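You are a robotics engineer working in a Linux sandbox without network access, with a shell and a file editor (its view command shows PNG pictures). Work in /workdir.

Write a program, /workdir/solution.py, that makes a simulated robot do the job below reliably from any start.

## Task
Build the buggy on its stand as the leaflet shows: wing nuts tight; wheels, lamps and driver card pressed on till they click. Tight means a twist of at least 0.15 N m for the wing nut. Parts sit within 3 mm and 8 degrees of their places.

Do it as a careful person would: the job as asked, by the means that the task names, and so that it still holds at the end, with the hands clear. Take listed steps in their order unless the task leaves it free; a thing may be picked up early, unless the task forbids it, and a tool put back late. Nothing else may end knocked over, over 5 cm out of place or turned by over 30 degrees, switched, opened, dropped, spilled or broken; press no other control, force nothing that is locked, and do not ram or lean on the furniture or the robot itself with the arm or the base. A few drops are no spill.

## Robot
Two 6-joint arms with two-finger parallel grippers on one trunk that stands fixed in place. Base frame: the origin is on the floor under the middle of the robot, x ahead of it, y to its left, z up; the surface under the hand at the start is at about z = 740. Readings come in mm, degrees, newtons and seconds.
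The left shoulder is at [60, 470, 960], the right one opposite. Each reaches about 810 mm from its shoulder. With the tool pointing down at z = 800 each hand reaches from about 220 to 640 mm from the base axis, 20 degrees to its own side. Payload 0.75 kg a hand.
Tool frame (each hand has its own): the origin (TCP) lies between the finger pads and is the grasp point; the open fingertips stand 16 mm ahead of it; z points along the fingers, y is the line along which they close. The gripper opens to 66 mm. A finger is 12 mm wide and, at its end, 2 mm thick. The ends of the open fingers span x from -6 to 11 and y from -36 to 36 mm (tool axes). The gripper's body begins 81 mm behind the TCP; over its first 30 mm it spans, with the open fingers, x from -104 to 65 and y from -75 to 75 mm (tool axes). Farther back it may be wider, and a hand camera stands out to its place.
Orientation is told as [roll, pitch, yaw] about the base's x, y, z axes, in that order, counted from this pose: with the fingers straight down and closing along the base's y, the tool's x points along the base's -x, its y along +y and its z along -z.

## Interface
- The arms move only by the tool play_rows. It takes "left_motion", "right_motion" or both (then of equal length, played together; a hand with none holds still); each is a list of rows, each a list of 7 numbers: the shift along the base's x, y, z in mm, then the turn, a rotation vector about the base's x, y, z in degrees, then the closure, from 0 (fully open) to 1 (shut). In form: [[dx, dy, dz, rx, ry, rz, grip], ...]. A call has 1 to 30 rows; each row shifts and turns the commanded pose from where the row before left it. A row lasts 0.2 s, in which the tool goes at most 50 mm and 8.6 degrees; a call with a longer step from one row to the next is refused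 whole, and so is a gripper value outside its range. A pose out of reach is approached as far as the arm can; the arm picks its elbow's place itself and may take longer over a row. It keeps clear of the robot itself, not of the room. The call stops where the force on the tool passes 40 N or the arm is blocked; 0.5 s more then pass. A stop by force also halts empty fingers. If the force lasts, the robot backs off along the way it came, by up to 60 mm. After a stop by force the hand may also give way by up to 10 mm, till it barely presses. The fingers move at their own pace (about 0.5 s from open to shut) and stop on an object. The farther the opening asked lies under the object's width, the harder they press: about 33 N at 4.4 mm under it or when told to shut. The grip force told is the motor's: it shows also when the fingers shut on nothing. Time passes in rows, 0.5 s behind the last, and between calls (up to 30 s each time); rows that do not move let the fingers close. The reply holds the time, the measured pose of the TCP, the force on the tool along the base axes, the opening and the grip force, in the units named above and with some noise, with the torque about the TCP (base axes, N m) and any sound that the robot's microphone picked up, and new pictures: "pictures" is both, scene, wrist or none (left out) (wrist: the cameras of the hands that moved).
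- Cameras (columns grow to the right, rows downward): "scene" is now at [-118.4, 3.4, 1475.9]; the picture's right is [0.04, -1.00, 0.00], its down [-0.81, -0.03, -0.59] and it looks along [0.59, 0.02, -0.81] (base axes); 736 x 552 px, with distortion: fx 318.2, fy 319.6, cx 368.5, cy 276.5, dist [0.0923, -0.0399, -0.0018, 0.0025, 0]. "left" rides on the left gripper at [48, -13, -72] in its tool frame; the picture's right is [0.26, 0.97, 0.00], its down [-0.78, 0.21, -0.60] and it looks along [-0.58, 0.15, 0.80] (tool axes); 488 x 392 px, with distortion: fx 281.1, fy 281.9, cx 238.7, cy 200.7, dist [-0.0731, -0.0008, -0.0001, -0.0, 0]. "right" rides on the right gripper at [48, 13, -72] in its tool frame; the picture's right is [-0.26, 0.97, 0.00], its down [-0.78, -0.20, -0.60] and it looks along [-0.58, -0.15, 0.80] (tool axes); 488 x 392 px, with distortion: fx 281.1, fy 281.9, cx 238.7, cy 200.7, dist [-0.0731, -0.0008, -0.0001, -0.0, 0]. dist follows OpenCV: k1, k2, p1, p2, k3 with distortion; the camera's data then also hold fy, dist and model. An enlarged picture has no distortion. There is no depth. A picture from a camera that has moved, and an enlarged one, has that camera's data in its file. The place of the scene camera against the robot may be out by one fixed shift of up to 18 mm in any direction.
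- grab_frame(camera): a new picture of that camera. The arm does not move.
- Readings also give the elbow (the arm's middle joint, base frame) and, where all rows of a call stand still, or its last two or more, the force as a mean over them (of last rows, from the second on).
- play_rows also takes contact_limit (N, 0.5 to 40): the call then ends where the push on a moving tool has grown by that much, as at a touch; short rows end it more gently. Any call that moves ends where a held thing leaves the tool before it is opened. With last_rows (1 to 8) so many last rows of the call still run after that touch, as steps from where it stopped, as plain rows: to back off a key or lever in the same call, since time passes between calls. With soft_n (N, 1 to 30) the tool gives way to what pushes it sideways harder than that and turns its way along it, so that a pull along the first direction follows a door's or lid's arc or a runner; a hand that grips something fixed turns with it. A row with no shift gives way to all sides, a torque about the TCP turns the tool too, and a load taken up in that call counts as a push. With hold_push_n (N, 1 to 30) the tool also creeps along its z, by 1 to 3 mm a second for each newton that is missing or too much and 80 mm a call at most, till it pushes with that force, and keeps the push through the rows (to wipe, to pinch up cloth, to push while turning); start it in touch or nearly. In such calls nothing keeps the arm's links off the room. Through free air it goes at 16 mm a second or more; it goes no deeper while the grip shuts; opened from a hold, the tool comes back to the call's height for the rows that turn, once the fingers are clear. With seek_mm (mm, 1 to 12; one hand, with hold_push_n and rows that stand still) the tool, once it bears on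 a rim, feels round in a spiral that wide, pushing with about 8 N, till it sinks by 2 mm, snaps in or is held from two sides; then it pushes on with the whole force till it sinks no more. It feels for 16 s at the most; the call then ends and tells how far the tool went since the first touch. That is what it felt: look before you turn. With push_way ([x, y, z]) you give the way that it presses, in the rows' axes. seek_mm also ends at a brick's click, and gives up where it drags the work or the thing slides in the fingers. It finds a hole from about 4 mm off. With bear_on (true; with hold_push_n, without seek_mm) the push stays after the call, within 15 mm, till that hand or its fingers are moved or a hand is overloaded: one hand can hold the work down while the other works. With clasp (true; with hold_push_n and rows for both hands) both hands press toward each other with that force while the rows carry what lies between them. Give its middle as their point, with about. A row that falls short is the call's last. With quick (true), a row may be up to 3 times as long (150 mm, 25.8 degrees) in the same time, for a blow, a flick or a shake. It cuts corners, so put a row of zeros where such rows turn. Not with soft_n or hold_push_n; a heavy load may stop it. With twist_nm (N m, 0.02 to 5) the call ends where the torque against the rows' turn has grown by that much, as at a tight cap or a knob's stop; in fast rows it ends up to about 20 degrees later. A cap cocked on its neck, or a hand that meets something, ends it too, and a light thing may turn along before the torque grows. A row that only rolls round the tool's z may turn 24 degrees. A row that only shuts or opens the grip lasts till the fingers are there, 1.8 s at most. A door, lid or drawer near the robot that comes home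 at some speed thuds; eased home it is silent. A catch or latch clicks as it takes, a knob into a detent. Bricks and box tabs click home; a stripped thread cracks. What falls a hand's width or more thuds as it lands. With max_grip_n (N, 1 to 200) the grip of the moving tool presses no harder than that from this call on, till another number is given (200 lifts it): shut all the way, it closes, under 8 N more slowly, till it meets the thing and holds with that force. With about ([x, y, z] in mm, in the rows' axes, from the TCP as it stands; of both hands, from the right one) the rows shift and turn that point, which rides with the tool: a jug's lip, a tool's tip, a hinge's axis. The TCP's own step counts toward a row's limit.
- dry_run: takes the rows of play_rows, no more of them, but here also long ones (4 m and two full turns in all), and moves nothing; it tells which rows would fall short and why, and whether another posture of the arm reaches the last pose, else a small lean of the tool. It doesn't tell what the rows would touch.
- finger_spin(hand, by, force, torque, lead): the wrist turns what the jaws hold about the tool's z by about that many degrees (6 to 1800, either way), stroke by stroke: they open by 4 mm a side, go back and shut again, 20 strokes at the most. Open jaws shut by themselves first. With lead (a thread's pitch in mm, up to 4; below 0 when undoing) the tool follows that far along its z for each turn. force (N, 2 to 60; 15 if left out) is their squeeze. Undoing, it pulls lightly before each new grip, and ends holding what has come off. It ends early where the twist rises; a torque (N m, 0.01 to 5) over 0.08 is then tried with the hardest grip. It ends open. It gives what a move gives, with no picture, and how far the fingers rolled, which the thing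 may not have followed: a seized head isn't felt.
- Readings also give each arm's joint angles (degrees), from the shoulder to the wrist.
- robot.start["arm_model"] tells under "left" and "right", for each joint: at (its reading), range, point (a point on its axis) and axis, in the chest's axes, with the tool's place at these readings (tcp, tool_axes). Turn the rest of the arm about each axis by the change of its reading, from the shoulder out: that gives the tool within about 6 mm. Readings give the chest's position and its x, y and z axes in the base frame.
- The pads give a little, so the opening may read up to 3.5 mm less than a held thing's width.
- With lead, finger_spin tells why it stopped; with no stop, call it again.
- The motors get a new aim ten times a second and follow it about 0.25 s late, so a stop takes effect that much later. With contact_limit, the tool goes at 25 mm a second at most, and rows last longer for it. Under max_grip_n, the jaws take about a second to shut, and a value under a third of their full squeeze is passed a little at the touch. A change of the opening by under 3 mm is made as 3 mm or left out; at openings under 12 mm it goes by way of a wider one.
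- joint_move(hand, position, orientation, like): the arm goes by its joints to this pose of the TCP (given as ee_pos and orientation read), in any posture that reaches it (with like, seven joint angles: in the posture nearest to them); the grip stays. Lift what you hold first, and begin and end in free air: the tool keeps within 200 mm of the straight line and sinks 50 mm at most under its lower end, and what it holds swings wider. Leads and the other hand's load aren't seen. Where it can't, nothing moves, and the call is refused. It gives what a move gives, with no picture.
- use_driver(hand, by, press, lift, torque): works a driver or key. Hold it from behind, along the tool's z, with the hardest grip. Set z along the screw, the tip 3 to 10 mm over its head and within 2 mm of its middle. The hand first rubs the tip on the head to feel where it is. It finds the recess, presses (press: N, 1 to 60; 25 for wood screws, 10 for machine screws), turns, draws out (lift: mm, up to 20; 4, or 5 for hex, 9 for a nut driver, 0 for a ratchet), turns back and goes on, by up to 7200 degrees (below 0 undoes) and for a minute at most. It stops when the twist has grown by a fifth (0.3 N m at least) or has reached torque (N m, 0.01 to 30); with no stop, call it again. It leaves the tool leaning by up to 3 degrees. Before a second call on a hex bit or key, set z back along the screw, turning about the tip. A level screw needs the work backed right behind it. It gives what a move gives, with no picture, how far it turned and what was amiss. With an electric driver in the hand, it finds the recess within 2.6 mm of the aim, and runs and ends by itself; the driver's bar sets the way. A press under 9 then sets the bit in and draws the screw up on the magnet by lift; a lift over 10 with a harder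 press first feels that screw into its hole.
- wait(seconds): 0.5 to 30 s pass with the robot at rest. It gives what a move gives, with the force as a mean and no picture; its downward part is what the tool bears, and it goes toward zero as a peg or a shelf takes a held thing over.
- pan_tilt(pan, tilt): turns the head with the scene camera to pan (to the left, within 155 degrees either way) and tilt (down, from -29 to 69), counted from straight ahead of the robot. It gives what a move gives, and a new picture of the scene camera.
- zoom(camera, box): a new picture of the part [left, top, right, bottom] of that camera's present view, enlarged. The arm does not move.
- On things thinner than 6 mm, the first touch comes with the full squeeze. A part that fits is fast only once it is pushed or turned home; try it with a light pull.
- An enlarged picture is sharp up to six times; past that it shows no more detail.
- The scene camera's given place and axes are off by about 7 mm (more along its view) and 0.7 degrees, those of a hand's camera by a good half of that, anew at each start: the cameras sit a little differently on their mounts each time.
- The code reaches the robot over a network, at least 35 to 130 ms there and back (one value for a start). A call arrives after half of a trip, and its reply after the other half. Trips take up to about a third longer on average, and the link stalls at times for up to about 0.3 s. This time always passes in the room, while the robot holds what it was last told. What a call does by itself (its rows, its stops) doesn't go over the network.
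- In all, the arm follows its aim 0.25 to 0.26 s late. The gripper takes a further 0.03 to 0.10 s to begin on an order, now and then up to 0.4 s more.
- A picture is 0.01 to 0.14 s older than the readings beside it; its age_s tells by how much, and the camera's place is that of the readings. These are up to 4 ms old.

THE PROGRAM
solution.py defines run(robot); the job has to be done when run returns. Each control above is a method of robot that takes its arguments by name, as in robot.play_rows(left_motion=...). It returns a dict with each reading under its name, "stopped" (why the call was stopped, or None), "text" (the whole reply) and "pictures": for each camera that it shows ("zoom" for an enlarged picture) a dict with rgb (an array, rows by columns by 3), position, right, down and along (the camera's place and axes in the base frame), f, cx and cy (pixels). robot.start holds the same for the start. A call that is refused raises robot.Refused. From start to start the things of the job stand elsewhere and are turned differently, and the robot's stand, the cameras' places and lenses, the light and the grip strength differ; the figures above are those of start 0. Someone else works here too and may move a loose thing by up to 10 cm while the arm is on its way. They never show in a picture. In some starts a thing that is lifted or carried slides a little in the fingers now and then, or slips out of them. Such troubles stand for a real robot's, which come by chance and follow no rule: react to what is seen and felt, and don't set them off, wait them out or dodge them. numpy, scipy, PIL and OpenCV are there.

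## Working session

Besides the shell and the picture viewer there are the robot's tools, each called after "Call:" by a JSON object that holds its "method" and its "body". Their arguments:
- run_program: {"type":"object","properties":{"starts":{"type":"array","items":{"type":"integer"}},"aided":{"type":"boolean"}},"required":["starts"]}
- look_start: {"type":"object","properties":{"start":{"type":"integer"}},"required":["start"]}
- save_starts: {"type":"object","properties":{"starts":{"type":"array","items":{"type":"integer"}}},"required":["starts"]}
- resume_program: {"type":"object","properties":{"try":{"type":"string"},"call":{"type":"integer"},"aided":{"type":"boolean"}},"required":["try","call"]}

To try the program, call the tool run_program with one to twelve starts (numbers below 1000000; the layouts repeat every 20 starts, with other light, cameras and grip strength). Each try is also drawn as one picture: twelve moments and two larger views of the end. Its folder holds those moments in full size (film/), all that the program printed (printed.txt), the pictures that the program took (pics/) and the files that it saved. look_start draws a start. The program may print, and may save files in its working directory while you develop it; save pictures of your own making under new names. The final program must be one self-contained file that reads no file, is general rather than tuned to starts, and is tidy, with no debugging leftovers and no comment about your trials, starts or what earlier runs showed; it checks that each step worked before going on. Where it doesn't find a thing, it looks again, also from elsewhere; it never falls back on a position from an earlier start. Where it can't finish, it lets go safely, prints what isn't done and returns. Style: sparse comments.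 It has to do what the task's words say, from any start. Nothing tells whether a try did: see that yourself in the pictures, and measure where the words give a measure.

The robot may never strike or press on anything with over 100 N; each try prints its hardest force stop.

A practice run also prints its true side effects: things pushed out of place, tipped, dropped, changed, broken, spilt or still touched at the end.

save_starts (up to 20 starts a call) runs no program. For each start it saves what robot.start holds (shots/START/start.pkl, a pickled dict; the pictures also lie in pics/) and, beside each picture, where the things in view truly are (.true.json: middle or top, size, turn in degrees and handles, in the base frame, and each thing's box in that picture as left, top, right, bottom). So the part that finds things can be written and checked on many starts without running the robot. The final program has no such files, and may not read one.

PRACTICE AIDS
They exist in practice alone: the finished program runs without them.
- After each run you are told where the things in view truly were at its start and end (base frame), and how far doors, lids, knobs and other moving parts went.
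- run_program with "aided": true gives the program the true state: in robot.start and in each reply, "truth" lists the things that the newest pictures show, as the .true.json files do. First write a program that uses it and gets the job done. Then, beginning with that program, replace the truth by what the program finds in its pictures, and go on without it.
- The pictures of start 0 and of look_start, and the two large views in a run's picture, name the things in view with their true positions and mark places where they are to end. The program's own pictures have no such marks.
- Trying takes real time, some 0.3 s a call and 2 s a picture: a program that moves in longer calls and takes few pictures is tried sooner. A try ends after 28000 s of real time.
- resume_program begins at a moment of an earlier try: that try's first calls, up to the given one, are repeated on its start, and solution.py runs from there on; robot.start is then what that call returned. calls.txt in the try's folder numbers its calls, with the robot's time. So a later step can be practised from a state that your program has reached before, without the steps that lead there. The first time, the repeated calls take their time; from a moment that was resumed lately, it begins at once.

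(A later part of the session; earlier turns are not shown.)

```bash
cd /workdir; cat src/70_arm.py src/75_cell.py
```

```text
# ---------------------------------------------------------------- the arms

class Trouble(Exception):
    """A step cannot go on as it was planned."""


class Bearings:
    """A Kalman filter for the board's pose and for what each arm's readings miss."""
    ARM = np.r_[1.2, 1.2, 1.5, 2.5, 2.5, 2.5, 3, 3, 4, 0.7, 0.7, 0.7, 0.5, 1.2, 0.4, 2, 2, 2]
    DRIFT = vec(0.5, 0.5, 0.5, 0.15, 0.15, 0.15)

    def __init__(self, board):
        self.start, self.x = board, np.zeros(54)
        self.P = np.diag(np.r_[10, 10, 6, 0.5, 0.5, 1, self.ARM, self.DRIFT, self.ARM, self.DRIFT] ** 2)

    def own(self, side):
        return np.arange(24) + (6 if side > 0 else 30)

    def board(self, x=None):
        return motion((self.x if x is None else x)[:6], self.start[:3, 3]) @ self.start

    def tool(self, side, q, x=None):
        """The true tool pose on the board at these joint readings."""
        e = (self.x if x is None else x)[self.own(side)]
        upper, fore = math.sin((q[1] + CROOK) * RAD), math.sin((q[1] + q[2]) * RAD)
        sag = np.r_[0, e[12] * (upper + 0.6 * fore - 1), e[13] * (fore - 0.9), e[14] * forward(side, q)[1][2, 3:5] / RAD / HAND, 0]
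        T = shifted(forward(side, q + e[:6] + sag)[0], e[15:18]) @ pose(e[6:9], rot(e[9:12]))
        return inv(self.board(x)) @ motion(e[18:], T[:3, 3]) @ T

    def drift(self, side, way):
        """Forgets the local part of an arm's error as its joints travel."""
        i, keep = self.own(side)[18:], math.exp(-way / 30)
        self.x[i] *= keep
        self.P[i] *= keep
        self.P[:, i] *= keep
        self.P[i, i] += (1 - keep ** 2) * self.DRIFT ** 2

    def jolt(self, shift):
        self.P[[0, 1, 5], [0, 1, 5]] += vec(shift, shift, shift / 5) ** 2

    def doubt(self, side, q, about):
        """How the tool's pose about a point depends on the state, and its covariance."""
        T, H = self.tool(side, q), np.zeros((6, 54))
        for i in np.r_[:6, self.own(side)]:
            H[:, i] = between(T, self.tool(side, q, self.x + 0.01 * np.eye(54)[i]), about) / 0.01
        return H, H @ self.P @ H.T

    def learn(self, H, before, change, after):
        gain = self.P @ H.T @ np.linalg.inv(before)
        self.x += gain @ change
        self.P += gain @ (after - before) @ gain.T


class Play:
    """Each joint rests anywhere within its band round its aim less its lead; both are learnt as the arm moves."""
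    SCATTER = vec(0.06, 0.14, 0.12, 0.05, 0.06, 0.1)

    def __init__(self, side):
        self.side, self.x = side, vec(0, 0, 0, 0, 0, 0, 0.31, 0.76, 0.45, 0.1, 0.1, 0.3)
        self.P = np.diag(vec(0.08, 0.25, 0.15, 0.08, 0.1, 0.1, 0.06, 0.15, 0.1, 0.04, 0.04, 0.08) ** 2)

    @property
    def band(self):
        return np.maximum(self.x[6:], 0.03)

    def lead(self, q):
        upper, fore = math.sin((q[1] + CROOK) * RAD), math.sin((q[1] + q[2]) * RAD)
        return self.x[:6] - vec(0, 0.83 * upper + 0.5 * fore, 0.52 * fore, 0, 0, 0)

    def rest(self, q, aim):
        middle = aim - self.lead(q)
        return np.clip(q, middle - self.band, middle + self.band)

    def aims(self, q, aim, path):
        """The aims that lead the joints from q through a path."""
        found = []
        for goal in path:
            share = np.clip((goal - q) / self.SCATTER, -1, 1)
            aim = goal + (aim - q) * (1 - abs(share)) + self.lead(goal) * abs(share) + self.band * share
            q = self.rest(q, aim)
            found.append(aim)
        return found

    def learn(self, before, aims, after):
        q, way, gone, edge = before, np.zeros(6), np.zeros(6), aims[-1].copy()
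        for aim in aims:
            step = self.rest(q, aim) - q
            moved = abs(step) > 1e-6
            gone = np.where(step * way < 0, 0, gone) + abs(step)
            q, way, edge = q + step, np.where(moved, np.sign(step), way), np.where(moved, aim, edge)
        self.P[:6, :6] += np.diag(self.SCATTER ** 2) * min(1.5, 0.03 + 0.04 * norm((after - before)[:5]))
        i = np.nonzero(gone > 2 * self.SCATTER)[0]
        H = np.c_[np.eye(6), np.diag(way)][i]
        # The arm's own solution for a pose is a little off in its turn.
        S = 0.18 * np.linalg.inv(forward(self.side, after)[1])[i, 3:]
        C = np.linalg.inv(H @ self.P @ H.T + S @ S.T + np.diag(self.SCATTER[i] ** 2))
        miss = (edge - after - self.lead(after) - way * self.band)[i]
        gain = self.P @ H.T @ C / max(1, miss @ C @ miss / 20)
        self.x += gain @ miss
        self.P -= gain @ H @ self.P


def line(A, B, pace, turn=6.0):
    """Poses from A to B, in steps of no more than `pace` mm and `turn` degrees."""
    d = between(A, B)
    n = int(max(norm(d[:3]) / pace, norm(d[3:]) / turn)) + 1
    return [motion(d * (k + 1) / n, A[:3, 3]) @ A for k in range(n)]


class Arm:
    """One arm with its gripper and camera. Tool poses are true poses on the board unless they are readings or aims."""

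    def __init__(self, cell, name, side):
        self.cell, self.name, self.side, self.play = cell, name, side, Play(side)
        self.aim = self.q = self.mount = self.part = self.grasp = None
        self.closure, self.width, self.synced, self.parked = 0.0, 0.0, False, False

    def hear(self, reply):
        angles = Rotation.from_euler('xyz', reply[self.name + '_orientation'], degrees=True)
        self.read = pose(reply[self.name + '_ee_pos'], angles.as_matrix() @ DOWN)
        q = inverse(self.side, self.read)[0]
        if self.q is not None and self.cell.bearings:
            self.cell.bearings.drift(self.side, norm((q - self.q) * (1, 1, 1, 1, 1, 0.3)))
        self.q, self.opening = q, reply[self.name + '_grip_width']
        self.force, self.moment = vec(*reply[self.name + '_contact_force']), vec(*reply[self.name + '_moment'])

    @property
    def board(self):
        return self.cell.bearings.board()

    @property
    def tool(self):
        return self.cell.bearings.tool(self.side, self.q)

    @property
    def load(self):
        """The pose of the part in the hand."""
        return self.tool @ inv(self.grasp)

    def joints(self, T):
        """The joint readings at which the tool is at T."""
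        read = self.board @ T
        for _ in range(3):
            q = inverse(self.side, read)[0]
            read = forward(self.side, q)[0] @ inv(self.cell.bearings.tool(self.side, q)) @ T
        return inverse(self.side, read)[0]

    def body(self, T=None):
        """The hand, and what it holds, as things."""
        T = self.tool if T is None else T
        held = [(self.part.kind.shape, T @ inv(self.grasp))] if self.part else []
        return finger_things(T, max(self.opening, self.width if self.part else 0)) + held

    def send(self, aims, free=True, **options):
        """Plays rows through these aims. Returns the reason for a stop, if there was one."""
        poses = [self.aim]
        for T in aims:
            poses += line(poses[-1], T, 48, 8.4)
        for k in range(0, len(poses) - 1, 30):
            piece, before = poses[k:k + 31], self.q
            rows = [[*map(float, between(A, B)), self.closure] for A, B in zip(piece, piece[1:])]
            reply = self.cell.call('play_rows', pictures='none', **{self.name + '_motion': rows}, **options)
            self.aim, self.parked = piece[-1], False
            dev.move(self, before, piece, free, options)  #dev
            if reply['stopped'] or 'hold_push_n' in options:
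                self.aim, self.synced = self.read, False
                return reply['stopped']
            if free:
                self.play.learn(before, list(inverse(self.side, np.array(piece[1:]))[0]), self.q)
        return None

    def follow(self, path, **options):
        aims = self.play.aims(self.q, inverse(self.side, self.aim)[0], path)
        return self.send([forward(self.side, np.clip(q, *LIMITS.T - vec(2, -2)[:, None]))[0] for q in aims], **options)

    def sync(self):
        """Gives the arm a known aim, near where it stands."""
        if not self.synced:
            self.aim = forward(self.side, self.q + self.play.lead(self.q))[0]
            angles = Rotation.from_matrix(self.aim[:3, :3] @ DOWN).as_euler('xyz', degrees=True)
            self.cell.call('joint_move', hand=self.name, position=self.aim[:3, 3].tolist(), orientation=angles.tolist())
            self.synced = True

    def glide(self, *goals, pace=12.0, **options):
        """Goes straight through these poses."""
        poses = [self.tool]
        for T in goals:
            poses += line(poses[-1], T, pace)
        return self.follow([self.joints(T) for T in poses[1:]], **options)

    def steps(self, corners):
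        path = []
        for a, b in zip(corners, corners[1:]):
            d = forward(self.side, (a + b) / 2)[1] @ (b - a)
            n = math.ceil(max(norm(d[:3]) / 40, norm(d[3:]) / 7.2, 1e-6))
            path += [a + (b - a) * (k + 1) / n for k in range(n)]
        return path

    def route(self, goal, things):
        """Joint readings from here to a goal, as high over the things as need be."""
        points = hand_points(max(self.opening, WIDE * (1 - self.closure)))[::2]
        if self.part:
            points = np.r_[points, apply(inv(self.grasp), self.part.kind.outline)]

        def room(q):
            return clearance(apply(self.cell.bearings.tool(self.side, q), points), things, 0, 22)

        best, first, last = None, room(self.q), room(goal)
        for lift in (0, 4, 8, 13, 19, 26):
            up = vec(0, -lift, 0, 0, lift, 0)
            path = self.steps([self.q, np.clip(self.q + up, *LIMITS.T), np.clip(goal + up, *LIMITS.T), goal])
            gone = np.cumsum([norm((forward(self.side, b)[1] @ (b - a)) * (1, 1, 1, 2, 2, 2)) for a, b in zip([self.q] + path, path)])
            want = np.minimum(21, np.minimum(first - 1 + 0.2 * gone, last - 1 + 0.2 * (gone[-1] - gone)))
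            short = max(w - room(q) for w, q in zip(want, path))
            if best is None or short < best[0] - 1:
                best = short, path
            if short <= 0:
                break
        return best[1]

    def travel(self, T):
        """Goes to a pose in free air, clear of everything on the way."""
        other = self.cell.other(self)
        if not other.parked and not other.part and other.closure < 1:
            other.park()
        self.go(self.joints(T))

    def go(self, goal):
        self.sync()
        other = self.cell.other(self)
        if self.cell.bearings:
            path = self.route(goal, self.cell.obstacles() + other.body() + [(PALM, other.tool)])
        else:
            path = self.steps([self.q, goal])
        before = ([self.q] + path)[-2]
        stopped = self.follow(path[:-1] + [before + (goal - before) * k for k in (0.6, 0.9, 1)])
        if stopped:
            raise Trouble(f'the {self.name} arm was stopped: {stopped}')

    def park(self):
        self.go(inverse(self.side, pose((330, 490 * self.side, 1030), DOWN))[0])
        self.parked = True

    def slant(self, at, way, side=1):
        """A way to come to a point, near `way`, on which none of the three big joints stands still or turns back."""
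        out = unit((at - apply(inv(self.board), vec(60, 470 * self.side, 960))) * (1, 1, 0))
        axes = np.array([-Z, out, side * np.cross(Z, out)])
        shares = axes @ way
        slant = np.where(abs(shares) < 0.4, 0.4, shares) @ axes
        return slant / (slant @ way)

    def onward(self, shift, slant):
        """The nearest to a shift that the arm can make with no big joint turning back from its way along the slant."""
        B = self.tool[:3, :3] @ self.read[:3, :3].T @ np.linalg.inv(np.linalg.inv(forward(self.side, self.q)[1])[:3, :3])
        B = B * np.sign(np.linalg.solve(B, slant))
        return B @ nnls(B, shift)[0]

    def creep(self, *shifts, **options):
        """Shifts the aim without turning it, which the arm follows best."""
        R = self.read[:3, :3] @ self.tool[:3, :3].T
        return self.send([shifted(self.aim, R @ d) for d in shifts], **options)

    def settle(self, T, back, tolerance=1.1):
        """Brings the fingertips, which have come in against `back`, to their place at T."""
        for _ in range(4):
            off = apply(T, TIP) - apply(self.tool, TIP)
            if norm(off) < tolerance:
                return
            if norm(np.cross(off, back)) < 0.7 * tolerance and off @ back < 0:
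                self.creep(-back * norm(off))
            else:
                self.glide(T)

    def grip(self, opening):
        self.closure = float(np.clip(1 - opening / WIDE, 0, 1))
        parked = self.parked
        self.send([self.aim], free=False)
        self.parked = parked

    def picture(self):
        pic = self.cell.call('zoom', camera=self.name, box=[0, 0, *self.frame])['pictures']['zoom']
        return View(pic, self.tool @ self.mount)

    def calibrate(self, pic):
        """Finds where the camera sits on the hand, from the fingers in its picture."""
        self.frame = pic['rgb'].shape[1::-1]
        self.mount = inv(self.read) @ camera_pose(pic)
        view, fingers = View(pic, self.mount), finger_things(np.eye(4), self.opening)
        fit = track([view], fingers, [], self.mount[:3, 3], spread(4, 0.6))
        dev.note('mount', self.name, between(np.eye(4), fit.M, self.mount[:3, 3]), fit.quality)  #dev
        if fit.quality > 0.5:
            self.mount = inv(fit.M) @ self.mount

    def look(self):
        """Takes a picture, and learns from the board in it where the hand is."""
        cell, bearings = self.cell, self.cell.bearings
        view = self.picture()
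        bearings.drift(self.side, 1.5)
        about = view.T[:3, 3].copy()
        calm, rng, best = bearings.P.copy(), np.random.default_rng(0), None
        for trial, jolt in enumerate((0, 0, 0, 3, 3, 8, 8, 0, 0, 8)):
            bearings.P = calm.copy()
            bearings.jolt(jolt)
            H, doubt = bearings.doubt(self.side, self.q, about)
            fit = track([view], cell.fixed(), cell.things()[2:] + self.body(), about, np.linalg.cholesky(doubt),
                        z=rng.normal(size=6) * (trial > 0))
            if best is None or fit.quality > best[0].quality + 0.05:
                best = fit, H, doubt, bearings.P
            if fit.quality > 0.45 or fit.points < 40:
                break
        fit, H, doubt, P = best
        dev.note('look', self.name, -between(np.eye(4), fit.M, about), np.sqrt(np.diag(doubt)), fit.quality, fit.points, trial)  #dev
        view.sure = fit.quality > 0.33 and fit.points >= 40
        bearings.P = P if view.sure else calm
        if view.sure:
            bearings.learn(H, doubt, between(view.T, inv(fit.M) @ view.T), fit.cov)
            view.T = self.tool @ self.mount
        return view
# ---------------------------------------------------------------- the workplace

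KINDS = [MOTOR, WHEEL, BAR, CARD, LAMP, MAST, BATTERY, BUMPER, NUT]


class Part:
    def __init__(self, kind, T):
        self.kind, self.T, self.seat, self.failures = kind, T, None, []


class Cell:
    """The robot, and what is known of the things before it."""

    def __init__(self, robot):
        self.robot, self.bearings, self.chassis = robot, None, ON_STAND
        self.parts, self.seats = [], make_seats()
        self.arms = [Arm(self, 'left', 1), Arm(self, 'right', -1)]
        for arm in self.arms:
            arm.hear(robot.start)
            arm.calibrate(robot.start['pictures'][arm.name])

    def call(self, name, **args):
        try:
            reply = getattr(self.robot, name)(**args)
        except self.robot.Refused as refusal:
            dev.count(None)  #dev
            raise Trouble(f'{name} was refused: {refusal}')
        dev.count(reply)  #dev
        if 'left_ee_pos' in reply:
            self.reply = reply
            for arm in self.arms:
                arm.hear(reply)
        return reply

    def other(self, arm):
        return self.arms[arm is self.arms[0]]

    def fixed(self):
        return [(BOARD, np.eye(4)), (CHASSIS, self.chassis)]

    def things(self, but=None):
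        held = [but] + [arm.part for arm in self.arms]
        return self.fixed() + [(p.kind.shape, p.T) for p in self.parts if p not in held]

    def obstacles(self, but=None):
        return self.things(but) + [(ROOM, np.eye(4)), (TRUNK, inv(self.bearings.board()))]

    def loose(self, kind):
        return [p for p in self.parts if p.kind is kind and not p.seat]

    def overview(self):
        """A sharp view of the whole board from the head, with both arms out of the way."""
        for arm in self.arms:
            if not arm.parked:
                arm.park()
        for pan, tilt in ((3, 48), (-8, 42), (12, 54)):
            pic = self.call('pan_tilt', pan=pan, tilt=tilt)['pictures']['scene']
            whole = View(pic)
            board = mat_pose(whole)
            if board is not None:
                break
        else:
            raise Trouble('the mat is not to be seen')
        uv = whole.project(apply(board, [(x, y, z) for x, z in ((-225, -9), (215, 90)) for y in (-560, 580)]))[0]
        lo, hi = np.maximum(uv.min(0), 0), np.minimum(uv.max(0), (whole.w, whole.h))
        size = vec(4 / 3, 1) * max(hi[1] - lo[1], (hi[0] - lo[0]) / 3.8)
        boxes = [np.r_[x, lo[1], x + size[0], min(lo[1] + size[1], whole.h)] for x in np.linspace(lo[0], hi[0] - size[0], 3)]
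        view = mosaic([self.call('zoom', camera='scene', box=[int(n) for n in b])['pictures']['zoom'] for b in boxes])
        camera, view.T = view.T, inv(board) @ view.T
        for prior in (spread(6, (0.8, 0.8, 0.6)), spread(2, 0.3)):
            view.T = inv(track([view], self.fixed(), [], vec(0, 0, 0), prior, 900).M) @ view.T
        self.bearings = self.bearings or Bearings(camera @ inv(view.T))
        return view

    def survey(self):
        """Finds the loose parts anew."""
        view = self.overview()
        self.parts = [p for p in self.parts if p.seat]
        finder = Finder(view, self.things())
        for kind in KINDS:
            wanted = sum(s.kind is kind and not s.part for s in self.seats)
            found = finder.find(kind, wanted) if wanted else []
            if 0 < len(found) < wanted:
                found += finder.find(kind, wanted - len(found))
            self.parts += [Part(kind, T) for T in found]
        dev.snap(view, self.things()[2:], self.fixed(), 'survey')  #dev

    def vantage(self, arm, point, far):
        """An easy tool pose from which the hand's camera sees a point at that distance, and its cost."""
        towards = point - inv(arm.board)[:3] @ vec(60, 470 * arm.side, 960, 1)
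        bearing, sight = math.atan2(towards[1], towards[0]) / RAD, unit(TIP + Z * 25 - arm.mount[:3, 3])
        found = []
        for yaw in (bearing, bearing - 45, bearing + 45):
            for lean in (0, 15, 30, 45, 60):
                for roll in (0, 45, -45, 90, -90, 160):
                    R = about_z(yaw) @ about_y(-lean) @ DOWN @ about_z(roll)
                    T = pose(point - R @ (arm.mount[:3, 3] + sight * far), R)
                    found.append((float(strain(arm, T)) + norm(between(arm.tool, T)[3:]) / 150, len(found), T))
        for cost, _, T in sorted(found):
            if np.isfinite(cost) and clearance(apply(T, hand_points(WIDE)), self.obstacles(), 0, 20) > 15:
                return T, cost
        return None, np.inf

    def orient(self, arm):
        """Lets an arm find its bearings by the chassis."""
        for far in (260, 200, 320):
            T = self.vantage(arm, apply(self.chassis, vec(-40, 0, 0)), far)[0]
            if T is not None:
                arm.travel(T)
                if arm.look().sure and arm.look().sure:
                    return
        raise Trouble(f'the {arm.name} hand does not see the chassis')
```

```bash
cd /workdir; cat src/60_plan.py src/80_skills.py src/90_main.py
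```

```text
# ---------------------------------------------------------------- planning

# What stands round the board: the leaflet, the cloth and the wall; and the robot's own trunk, in the base frame.
ROOM = Shape([box(200, 400, -290, 290, TABLE_Z, 320, WHITE), box(130, 400, -650, -450, TABLE_Z, 50, TEAL),
              box(-400, 500, 670, 800, TABLE_Z, 800, WHITE)])
TRUNK = Shape([box(-300, 180, -650, 650, 700, 835, DARK)] + [rod((60, 470 * s), 85, 835, 1000, DARK) for s in BOTH])
REGRASP = 5.0


class Grasps:
    """All the ways to pinch a kind of part: tool poses in the part's frame, widths and costs."""
    made = {}

    def __init__(self, kind):
        poses, widths, costs = [], [], []
        for point, axis, width, past in kind.pinches:
            first = unit(np.cross(axis, X if abs(axis[2]) > 0.9 else Z))
            for y in (axis, -axis):
                for R in turns(axis, 7.5):
                    R = np.array([np.cross(y, R @ first), y, R @ first]).T
                    G = pose(point - R @ (TIP - Z * past), R)
                    if clearance(apply(G, hand_points(width + 1)), [(kind.shape, np.eye(4))], HAND_SLACK * 0.3) > 0:
                        aside = norm(point - kind.shape.solids[0].centre) / kind.shape.radius
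                        poses.append(G)
                        widths.append(width)
                        costs.append(2.0 * aside ** 2 + 4.0 * (np.abs(axis).max() < 0.99 and kind is not MAST) + (0 if kind.axis is None else 1.0 * (R[:, 2] @ kind.axis) ** 2))
        self.G, self.width, self.cost = np.array(poses), np.array(widths), np.array(costs)

    @classmethod
    def of(cls, kind):
        if kind not in cls.made:
            cls.made[kind] = cls(kind)
        return cls.made[kind]


def strain(arm, T):
    """How awkward these tool poses are for an arm: infinite where it cannot take them."""
    q, d = inverse(arm.side, arm.board @ T)
    sight = -(T[..., 2, :3] @ unit(TIP - LENS))
    cost = (np.maximum(d - 545, 0) / 24) ** 2 + (np.maximum(0.8 - sight, 0) / 0.2) ** 2 + 1.5 * (1 + T[..., 2, 2])
    cost += (np.maximum(25 - q[..., 4], 0) / 8) ** 2 + (np.maximum(abs(q[..., 5]) - 110, 0) / 50) ** 2
    return np.where(within(q, d, vec(6, 6, 6, 20, 6, 17), 597), cost, np.inf)


def off_ground(T, floor):
    """Whether the fingertips and the palm's corners stay over a flat."""
    corners = np.r_[PALM.points, [(x, y, 16) for x in (-1, 9) for y in (-5, 5)]]
    return (T[..., 2, :3] @ corners.T + T[..., 2, 3:]).min(-1) > floor


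class Stance:
    """A tool pose at a part, with the opening and the way by which the empty fingers come or go."""

    def __init__(self, T, opening, back, room):
        self.T, self.opening, self.back, self.room = T, opening, back, room


def stance(arm, T, width, own, things, way=None, travel=8.0):
    """The roomiest stance at tool pose T, or None. The part, held, moves `travel` against `way` from there."""
    def room(U, opening, against):
        return clearance(apply(U, hand_points(opening)), against, HAND_SLACK, 4)

    carried = shifted(T, -travel * (-Z if way is None else way))
    least = min(room(T, width + 5, things), 4 if way is None else room(carried, width + 1, things))
    if least < 0.7 or not np.isfinite(strain(arm, carried)):
        return None
    for opening in (min(width + 16, WIDE), min(width + 10, WIDE), width + 5):
        if opening > width + 5 and room(T, opening, things) < least - 0.7:
            continue
        for back in (Z, unit(Z - T[:3, 2]), -T[:3, 2]):
            if all(room(shifted(T, back * d), opening, things + own) > 1.0 for d in (7, 16, 30)):
                return Stance(T, opening, back, least)
    return None


class Leg:
    """One carry: the arm takes the part as at `take` and leaves it at the pose `to` as at `leave`."""

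    def __init__(self, arm, width, take, leave, to, last, cost):
        self.arm, self.width, self.take, self.leave, self.to, self.last, self.cost = arm, width, take, leave, to, last, cost


def free_spots(kind, things):
    """Poses in which a part can be set down on the mat."""
    spots = [vec(x, y, 0) for x, ys in ((-133, (0, 60, 130, 210, 300)), (-60, (95, 180, 280, 370)), (20, (110, 190, 270)))
             for y in {s * y for y in ys for s in BOTH}]
    found = []
    for rest, R in enumerate(kind.rests[:kind.steady]):
        upright = [S for S in kind.twins if R[2, :3] @ S[:3, :3] @ R[2, :3] > 0.99]
        outline = apply(R, kind.outline)
        outline = outline[outline[:, 2] < outline[:, 2].min() + 12] * (1, 1, 0) + Z * 6
        for at in spots:
            roomy = clearance((at + Z * 6)[None], things, 0, 99) > kind.shape.radius + 12
            for yaw in np.arange(0, 360 / len(upright), 15):
                P = apply(pose(at, about_z(yaw)), outline)
                if (np.abs(P[:, :2]) < MAT - 3).all() and (roomy or clearance(P, things) > 5.9):
                    found.append(lying(kind, rest, at, yaw))
    return np.array(found).reshape(-1, 4, 4)


def plan(kind, start, goals, way, travel, arms, things, grasps=None, shun=lambda arm, T: 0, fuss=lambda arm, T: 0):
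    """The first leg of the easiest way to bring a part from `start` to one of the goals, by regrasps if need be.

    With `grasps`, the part is in the first arm's hand in that one way.
    """
    table = Grasps.of(kind)
    G, width, extra = table.G, table.width, table.cost
    if grasps is not None:
        G, width, extra = np.r_[G, [grasps[0]]], np.r_[width, grasps[1]], np.r_[extra, 0]
    places, rows = [], []

    def add(poses, nodes, floor):
        poses, nodes = np.repeat(poses, len(kind.twins), 0) @ np.tile(kind.twins, (len(poses), 1, 1)), np.repeat(nodes, len(kind.twins))
        levels, group = np.unique(poses[:, 2].round(3), axis=0, return_inverse=True)
        for j in range(len(levels)):
            i = np.nonzero(group == j)[0]
            k = np.nonzero(off_ground(poses[i[0]] @ G, floor))[0]
            T = poses[i, None] @ G[k]
            for a, arm in enumerate(arms):
                cost = strain(arm, T) + extra[k] / 2 + (fuss(arm, T) if nodes[0] == 1 else 0)
                ii, kk = np.nonzero(np.isfinite(cost))
                rows.append(np.c_[len(places) + i[ii], nodes[i[ii]], a * len(G) + k[kk], cost[ii, kk]])
        places.extend(poses)

    seen = {}

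    def check(row):
        place, node, (a, k) = places[int(row[0])], int(row[1]), divmod(int(row[2]), len(G))
        T = place @ G[k]
        key = (a, node, *T[:3].round(1).ravel())
        if key not in seen:
            seen[key] = stance(arms[a], T, width[k], [(kind.shape, place)], things, *((way, travel + 3) if node == 1 else ()))
        return seen[key]

    add(np.array(goals), np.ones(len(goals)), 0)
    if grasps is None:
        add(start[None], np.zeros(1), TABLE_Z)
    else:
        rows.append(np.array([[0, 0, len(G) - 1, 0]]))
    best = None
    for regrasps in (False, True):
        if regrasps:
            spots = free_spots(kind, things)
            add(spots, np.arange(len(spots)) + 2, 1.0)
        E = np.concatenate(rows)
        node, key, cost = E[:, 1].astype(int), E[:, 2].astype(int), E[:, 3].copy()
        cost[node > 1] += REGRASP / 2
        checked = (node == 0) & (grasps is not None)
        while True:
            path, total = cheapest(node, key, cost)
            todo = [i for i in path if not checked[i]]
            if not todo or (best and total >= best.cost):
                break
            alike = [np.nonzero((node == node[i]) & ~checked & (np.abs(cost - cost[i]) < 1e-6))[0] for i in todo]
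            for i in np.unique(np.concatenate(alike)):
                s, checked[i] = check(E[i]), True
                cost[i] += np.inf if s is None else 0.35 * (4 - s.room) ** 1.5 + (shun(arms[key[i] // len(G)], s.T) if node[i] == 0 else 0)
        if path and not todo and (best is None or total < best.cost):
            a, k = divmod(key[path[0]], len(G))
            take = None if grasps is not None else check(E[path[0]])
            best = Leg(arms[a], width[k], take, check(E[path[1]]), places[int(E[path[1], 0])], len(path) == 2, total)
            best.info = [(arms[key[i] // len(G)].name[0], round(cost[i], 1), E[i]) for i in path], places, G
        if best and best.cost < REGRASP + 3:
            break
    return best


def cheapest(node, key, cost):
    """The cheapest chain of entries from node 0 to node 1; entries with the same key are joined by a carry."""
    value = np.full(max(node.max(initial=0), 1) + 1, np.inf)
    value[1] = 0
    for _ in range(3 if len(value) > 2 else 1):
        onward = np.full(key.max(initial=0) + 1, np.inf)
        landing = np.where(node > 0, cost + value[node], np.inf)
        np.minimum.at(onward, key, landing)
        leaving = cost + onward[key]
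        value[:] = np.inf
        np.minimum.at(value, node, leaving)
        value[1] = 0
    path, at = [], 0
    while at != 1 and np.isfinite(value[0]) and len(path) < 6:
        i = np.where(node == at, leaving, np.inf).argmin()
        j = np.where(key == key[i], landing, np.inf).argmin()
        path, at = path + [i, j], node[j]
    return path, value[0]
# ---------------------------------------------------------------- skills

def follow_part(cell, arm, view, part, shift, turn):
    """Refines the pose of a part that lies free. Returns how well it fits."""
    kind, around = part.kind, cell.things(part)
    level = settle(kind, part.T, around)[1]
    fit = track([view], [(kind.shape, part.T)], around + arm.body(), apply(part.T, kind.shape.centre),
                leeway(kind, level, shift, turn), 300)
    dev.note('part', kind.name, between(part.T, fit.M @ part.T), fit.quality, fit.points)  #dev
    dev.snap(view, [(kind.shape, fit.M @ part.T)], around + arm.body(), 'part')  #dev
    if fit.quality > 0.4 and fit.points > 20:
        part.T = fit.M @ part.T
        return True
    return False


def follow_load(cell, arm, view, shift=1.0, turn=3.0):
    """Refines the pose of the part in the hand. Returns whether it is seen there."""
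    kind, tool = arm.part.kind, arm.tool
    prior = spread((shift, 0.3 * shift, shift), (0.3 * turn, turn, 0.3 * turn), tool[:3, :3])
    around = cell.things() + arm.body()[:2]
    fit = track([view], [(kind.shape, arm.load)], around, apply(tool, TIP), prior, 300)
    dev.note('load', between(np.eye(4), inv(tool) @ fit.M @ tool, TIP), fit.quality, fit.points)  #dev
    if fit.quality > 0.4 and fit.points > 20:
        arm.grasp = inv(fit.M @ arm.load) @ tool
        return True
    return False


def follow_chassis(cell, arm, view, about):
    """The chassis has a little play on its stand."""
    around = [t for t in cell.things() if t[0] is not CHASSIS] + arm.body()
    fit = track([view], [(CHASSIS, cell.chassis)], around, about, spread((0.5, 0.5, 0.25), (0.15, 0.15, 0.25)), 400, False)
    dev.note('chassis', between(ON_STAND, fit.M @ cell.chassis, about), fit.quality, fit.points)  #dev
    return fit.M @ cell.chassis if fit.quality > 0.3 else cell.chassis


def goals_of(cell, seat):
    goal = shifted(cell.chassis @ seat.T, -seat.way * seat.drop)
    return [goal @ pose(R=R) for R in turns(Z, 15, 180 if seat.kind is NUT else 1)]


def make_plan(cell, part, seat, arm=None, near=None):
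    def shun(arm, T):
        cost = sum(6 for a, U in part.failures if a is arm and norm(between(T, U) * (1, 1, 1, 0.3, 0.3, 0.3)) < 8)
        return cost + (0 if near is None else min(1.5, norm(between(near, T)) / 15))

    arms = [arm, cell.other(arm)] if arm else cell.arms
    return plan(part.kind, part.T, goals_of(cell, seat), seat.way, seat.travel - seat.drop, arms, cell.obstacles(part),
                (arm.grasp, arm.width) if arm else None, shun, seat.fuss)


def pick(cell, part, seat):
    """Takes a part in the way that suits its seat. Returns the arm that holds it."""
    leg = make_plan(cell, part, seat)
    for _ in range(4):
        if leg is None:
            raise Trouble(f'there is no way to take the {part.kind.name}')
        arm, take = leg.arm, leg.take
        dev.note('leg', seat.name, arm.name, leg.cost, leg.last, 'lean', angle(take.T[:3, 2], -Z), 'open', take.opening, take.back)  #dev
        arm.closure = 1 - take.opening / WIDE
        over = shifted(take.T, take.back * 28 + Z * 8)
        if norm(between(arm.tool, over)) > 12:
            arm.travel(over)
        if not follow_part(cell, arm, arm.look(), part, 3, 8):
            raise Trouble(f'the {part.kind.name} is not where it was')
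        leg = make_plan(cell, part, seat, near=take.T)
        if leg and leg.arm is arm and norm(between(take.T, leg.take.T)) < 14:
            break
    take, grasp = leg.take, inv(part.T) @ leg.take.T
    arm.closure = 1 - take.opening / WIDE
    arm.glide(shifted(take.T, take.back * 22), shifted(take.T, take.back * 9))
    if not follow_part(cell, arm, arm.look(), part, 1.2, 3):
        raise Trouble(f'the {part.kind.name} is not where it was')
    T = part.T @ grasp
    arm.glide(shifted(T, take.back * 1.5), pace=4)
    arm.settle(T, take.back)
    dev.note('pinch off', between(T, arm.tool))  #dev
    off = apply(inv(T), apply(arm.tool, TIP)) - TIP
    arm.grip(0)
    dev.note('width', arm.opening, leg.width)  #dev
    if not leg.width - 4.5 < arm.opening < leg.width + 2.5:
        arm.grip(take.opening)
        arm.glide(shifted(arm.tool, take.back * 30))
        raise Trouble(f'the {part.kind.name} was not caught')
    arm.part, arm.width, arm.grasp = part, leg.width, grasp @ pose(off * (1, 0, 1))
    arm.glide(shifted(arm.tool, Z * 30), pace=8)
    view = arm.look()
    follow_load(cell, arm, view, 1.5, 4)
    dev.snap(view, arm.body()[2:], cell.things() + arm.body()[:2], 'held')  #dev
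    return arm


def let_go(arm, stance):
    part = arm.part
    part.T = arm.load
    arm.grip(stance.opening)
    arm.part = None
    arm.glide(shifted(arm.tool, stance.back * 8), shifted(arm.tool, stance.back * 30), pace=8)


def set_down(cell, arm, leg):
    part, to = arm.part, leg.to
    arm.travel(shifted(to, Z * 22) @ arm.grasp)
    follow_load(cell, arm, arm.look())
    arm.glide(shifted(to, Z * 6) @ arm.grasp, shifted(to, Z * -0.5) @ arm.grasp, pace=5)
    let_go(arm, leg.leave)
    part.T = settle(part.kind, part.T, cell.things(part))[0]
    follow_part(cell, arm, arm.look(), part, 2, 5)


def nearest_goal(kind, goal, T):
    """The pose nearest to T in which a part is at its goal."""
    best = max(goal @ kind.twins, key=lambda U: np.trace(U[:3, :3].T @ T[:3, :3]))
    if kind.axis is not None or kind is NUT:
        axis = best[:3, :3] @ (Z if kind is NUT else kind.axis)
        best = motion(np.r_[0, 0, 0, axis * (between(best, T)[3:] @ axis)], best[:3, 3]) @ best
    return best


class Fitting:
    """Brings the part in an arm's hand into its seat. Heights count from where it enters, against the seat's way."""

    def __init__(self, cell, arm, seat, goal):
        self.cell, self.arm, self.seat, self.goal, self.way = cell, arm, seat, goal, seat.way
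        inward = goal[:3, :3].T @ self.way
        self.keys = seat.kind.keys + inward * (seat.kind.shape.points @ inward).max()

    def at(self, height, aside=0.0):
        return shifted(self.goal, aside - self.way * (self.seat.travel + height)) @ self.arm.grasp

    @property
    def offsets(self):
        return apply(self.arm.load, self.keys) - apply(self.goal, self.keys) + self.way * self.seat.travel

    @property
    def height(self):
        return float(-self.offsets.mean(0) @ self.way)

    def state(self, tag):  #dev
        off = self.offsets  #dev
        dev.note('  ', tag, 'aside', (off - np.outer(off @ self.way, self.way)).mean(0), 'h', -off @ self.way, 'turn', between(self.goal, self.arm.load)[3:], 'F', self.arm.force)  #dev

    def measure(self):
        cell, arm = self.cell, self.arm
        view = arm.look()
        follow_load(cell, arm, view)
        chassis = follow_chassis(cell, arm, view, self.goal[:3, 3])
        self.goal = nearest_goal(self.seat.kind, chassis @ self.seat.T, arm.load)
        dev.snap(view, arm.body()[2:] + [(CHASSIS, chassis)], [t for t in cell.things() if t[0] is not CHASSIS] + arm.body()[:2], 'ins')  #dev
        self.state('seen')  #dev

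    def come(self):
        self.arm.travel(shifted(self.at(8), Z * 14))
        self.measure()

    def enter(self, depth=1.2):
        """Tries lightly, again and again, till the part has gone in by `depth`."""
        arm, way = self.arm, self.way
        rng = np.random.default_rng(0)
        for attempt in range(40):
            slant = arm.slant(self.goal[:3, 3], way, BOTH[attempt // 6 % 2])
            aside = np.cross(way, rng.normal(size=3)) * min(0.6, 0.03 * attempt)
            lift = [shifted(arm.tool, -way * 5)] if self.height < 3 else []
            arm.glide(*lift, self.at(0, aside - slant * 8), self.at(0, aside - slant * 4.5), pace=5)
            self.state('glide')  #dev
            if attempt % 3 == 0:
                self.measure()
            for _ in range(3):
                if self.height > 2.2:
                    arm.creep(arm.onward(aside - slant * max(1.4, self.height - 4) - self.offsets.mean(0), slant))
                    self.state('creep')  #dev
            step = arm.onward(aside - self.offsets.mean(0), slant)
            miss = self.offsets + step - aside
            if self.height > -depth and np.linalg.norm(np.cross(miss, way), axis=1).max() > self.seat.room + 0.6:
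                continue
            arm.creep(step + way * (depth + 2))
            self.state('stroke')  #dev
            if self.height < -depth:
                self.measure()
                if self.height < -depth:
                    dev.note('ENTERED', self.seat.name, attempt)  #dev
                    return
        raise Trouble(f'the {self.seat.name} does not go in')


def insert(cell, arm, seat, leg):
    part, kind = arm.part, arm.part.kind
    fitting = Fitting(cell, arm, seat, leg.to)
    fitting.come()
    fitting.enter()
    arm.glide(fitting.at(seat.drop - seat.travel - 1.5), pace=4)
    fitting.measure()
    let_go(arm, leg.leave)
    view, goal = arm.look(), fitting.goal
    fit = track([view], [(kind.shape, goal)], cell.things(part) + arm.body(), goal[:3, 3], spread(1.5, 2), 300)
    part.T = fit.M @ goal
    dev.note('PLACED', seat.name, between(goal, part.T), fit.quality)  #dev
    dev.snap(view, [(kind.shape, part.T)], cell.things(part) + arm.body(), 'placed')  #dev
    part.seat, seat.part = seat, part


def mount(cell, seat):
    goal = cell.chassis @ seat.T
    part = min(cell.loose(seat.kind), key=lambda p: norm(p.T[:3, 3] - goal[:3, 3]))
    for _ in range(4):
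        arm = pick(cell, part, seat)
        leg = make_plan(cell, part, seat, arm)
        if leg is None:
            raise Trouble('no way on')
        if leg.last:
            return insert(cell, arm, seat, leg)
        set_down(cell, arm, leg)
# ---------------------------------------------------------------- the job

def run(robot):
    cell = dev.resume(robot, globals())  #dev
    if cell is None:  #dev
        cell = Cell(robot)
        cell.survey()
        for arm in cell.arms[::-1]:
            cell.orient(arm)
        dev.checkpoint(cell, 'start')  #dev
    for seat in cell.seats[:dev.UPTO]:
        if not seat.part:
            mount(cell, seat)
            dev.checkpoint(cell, seat.name)  #dev
```

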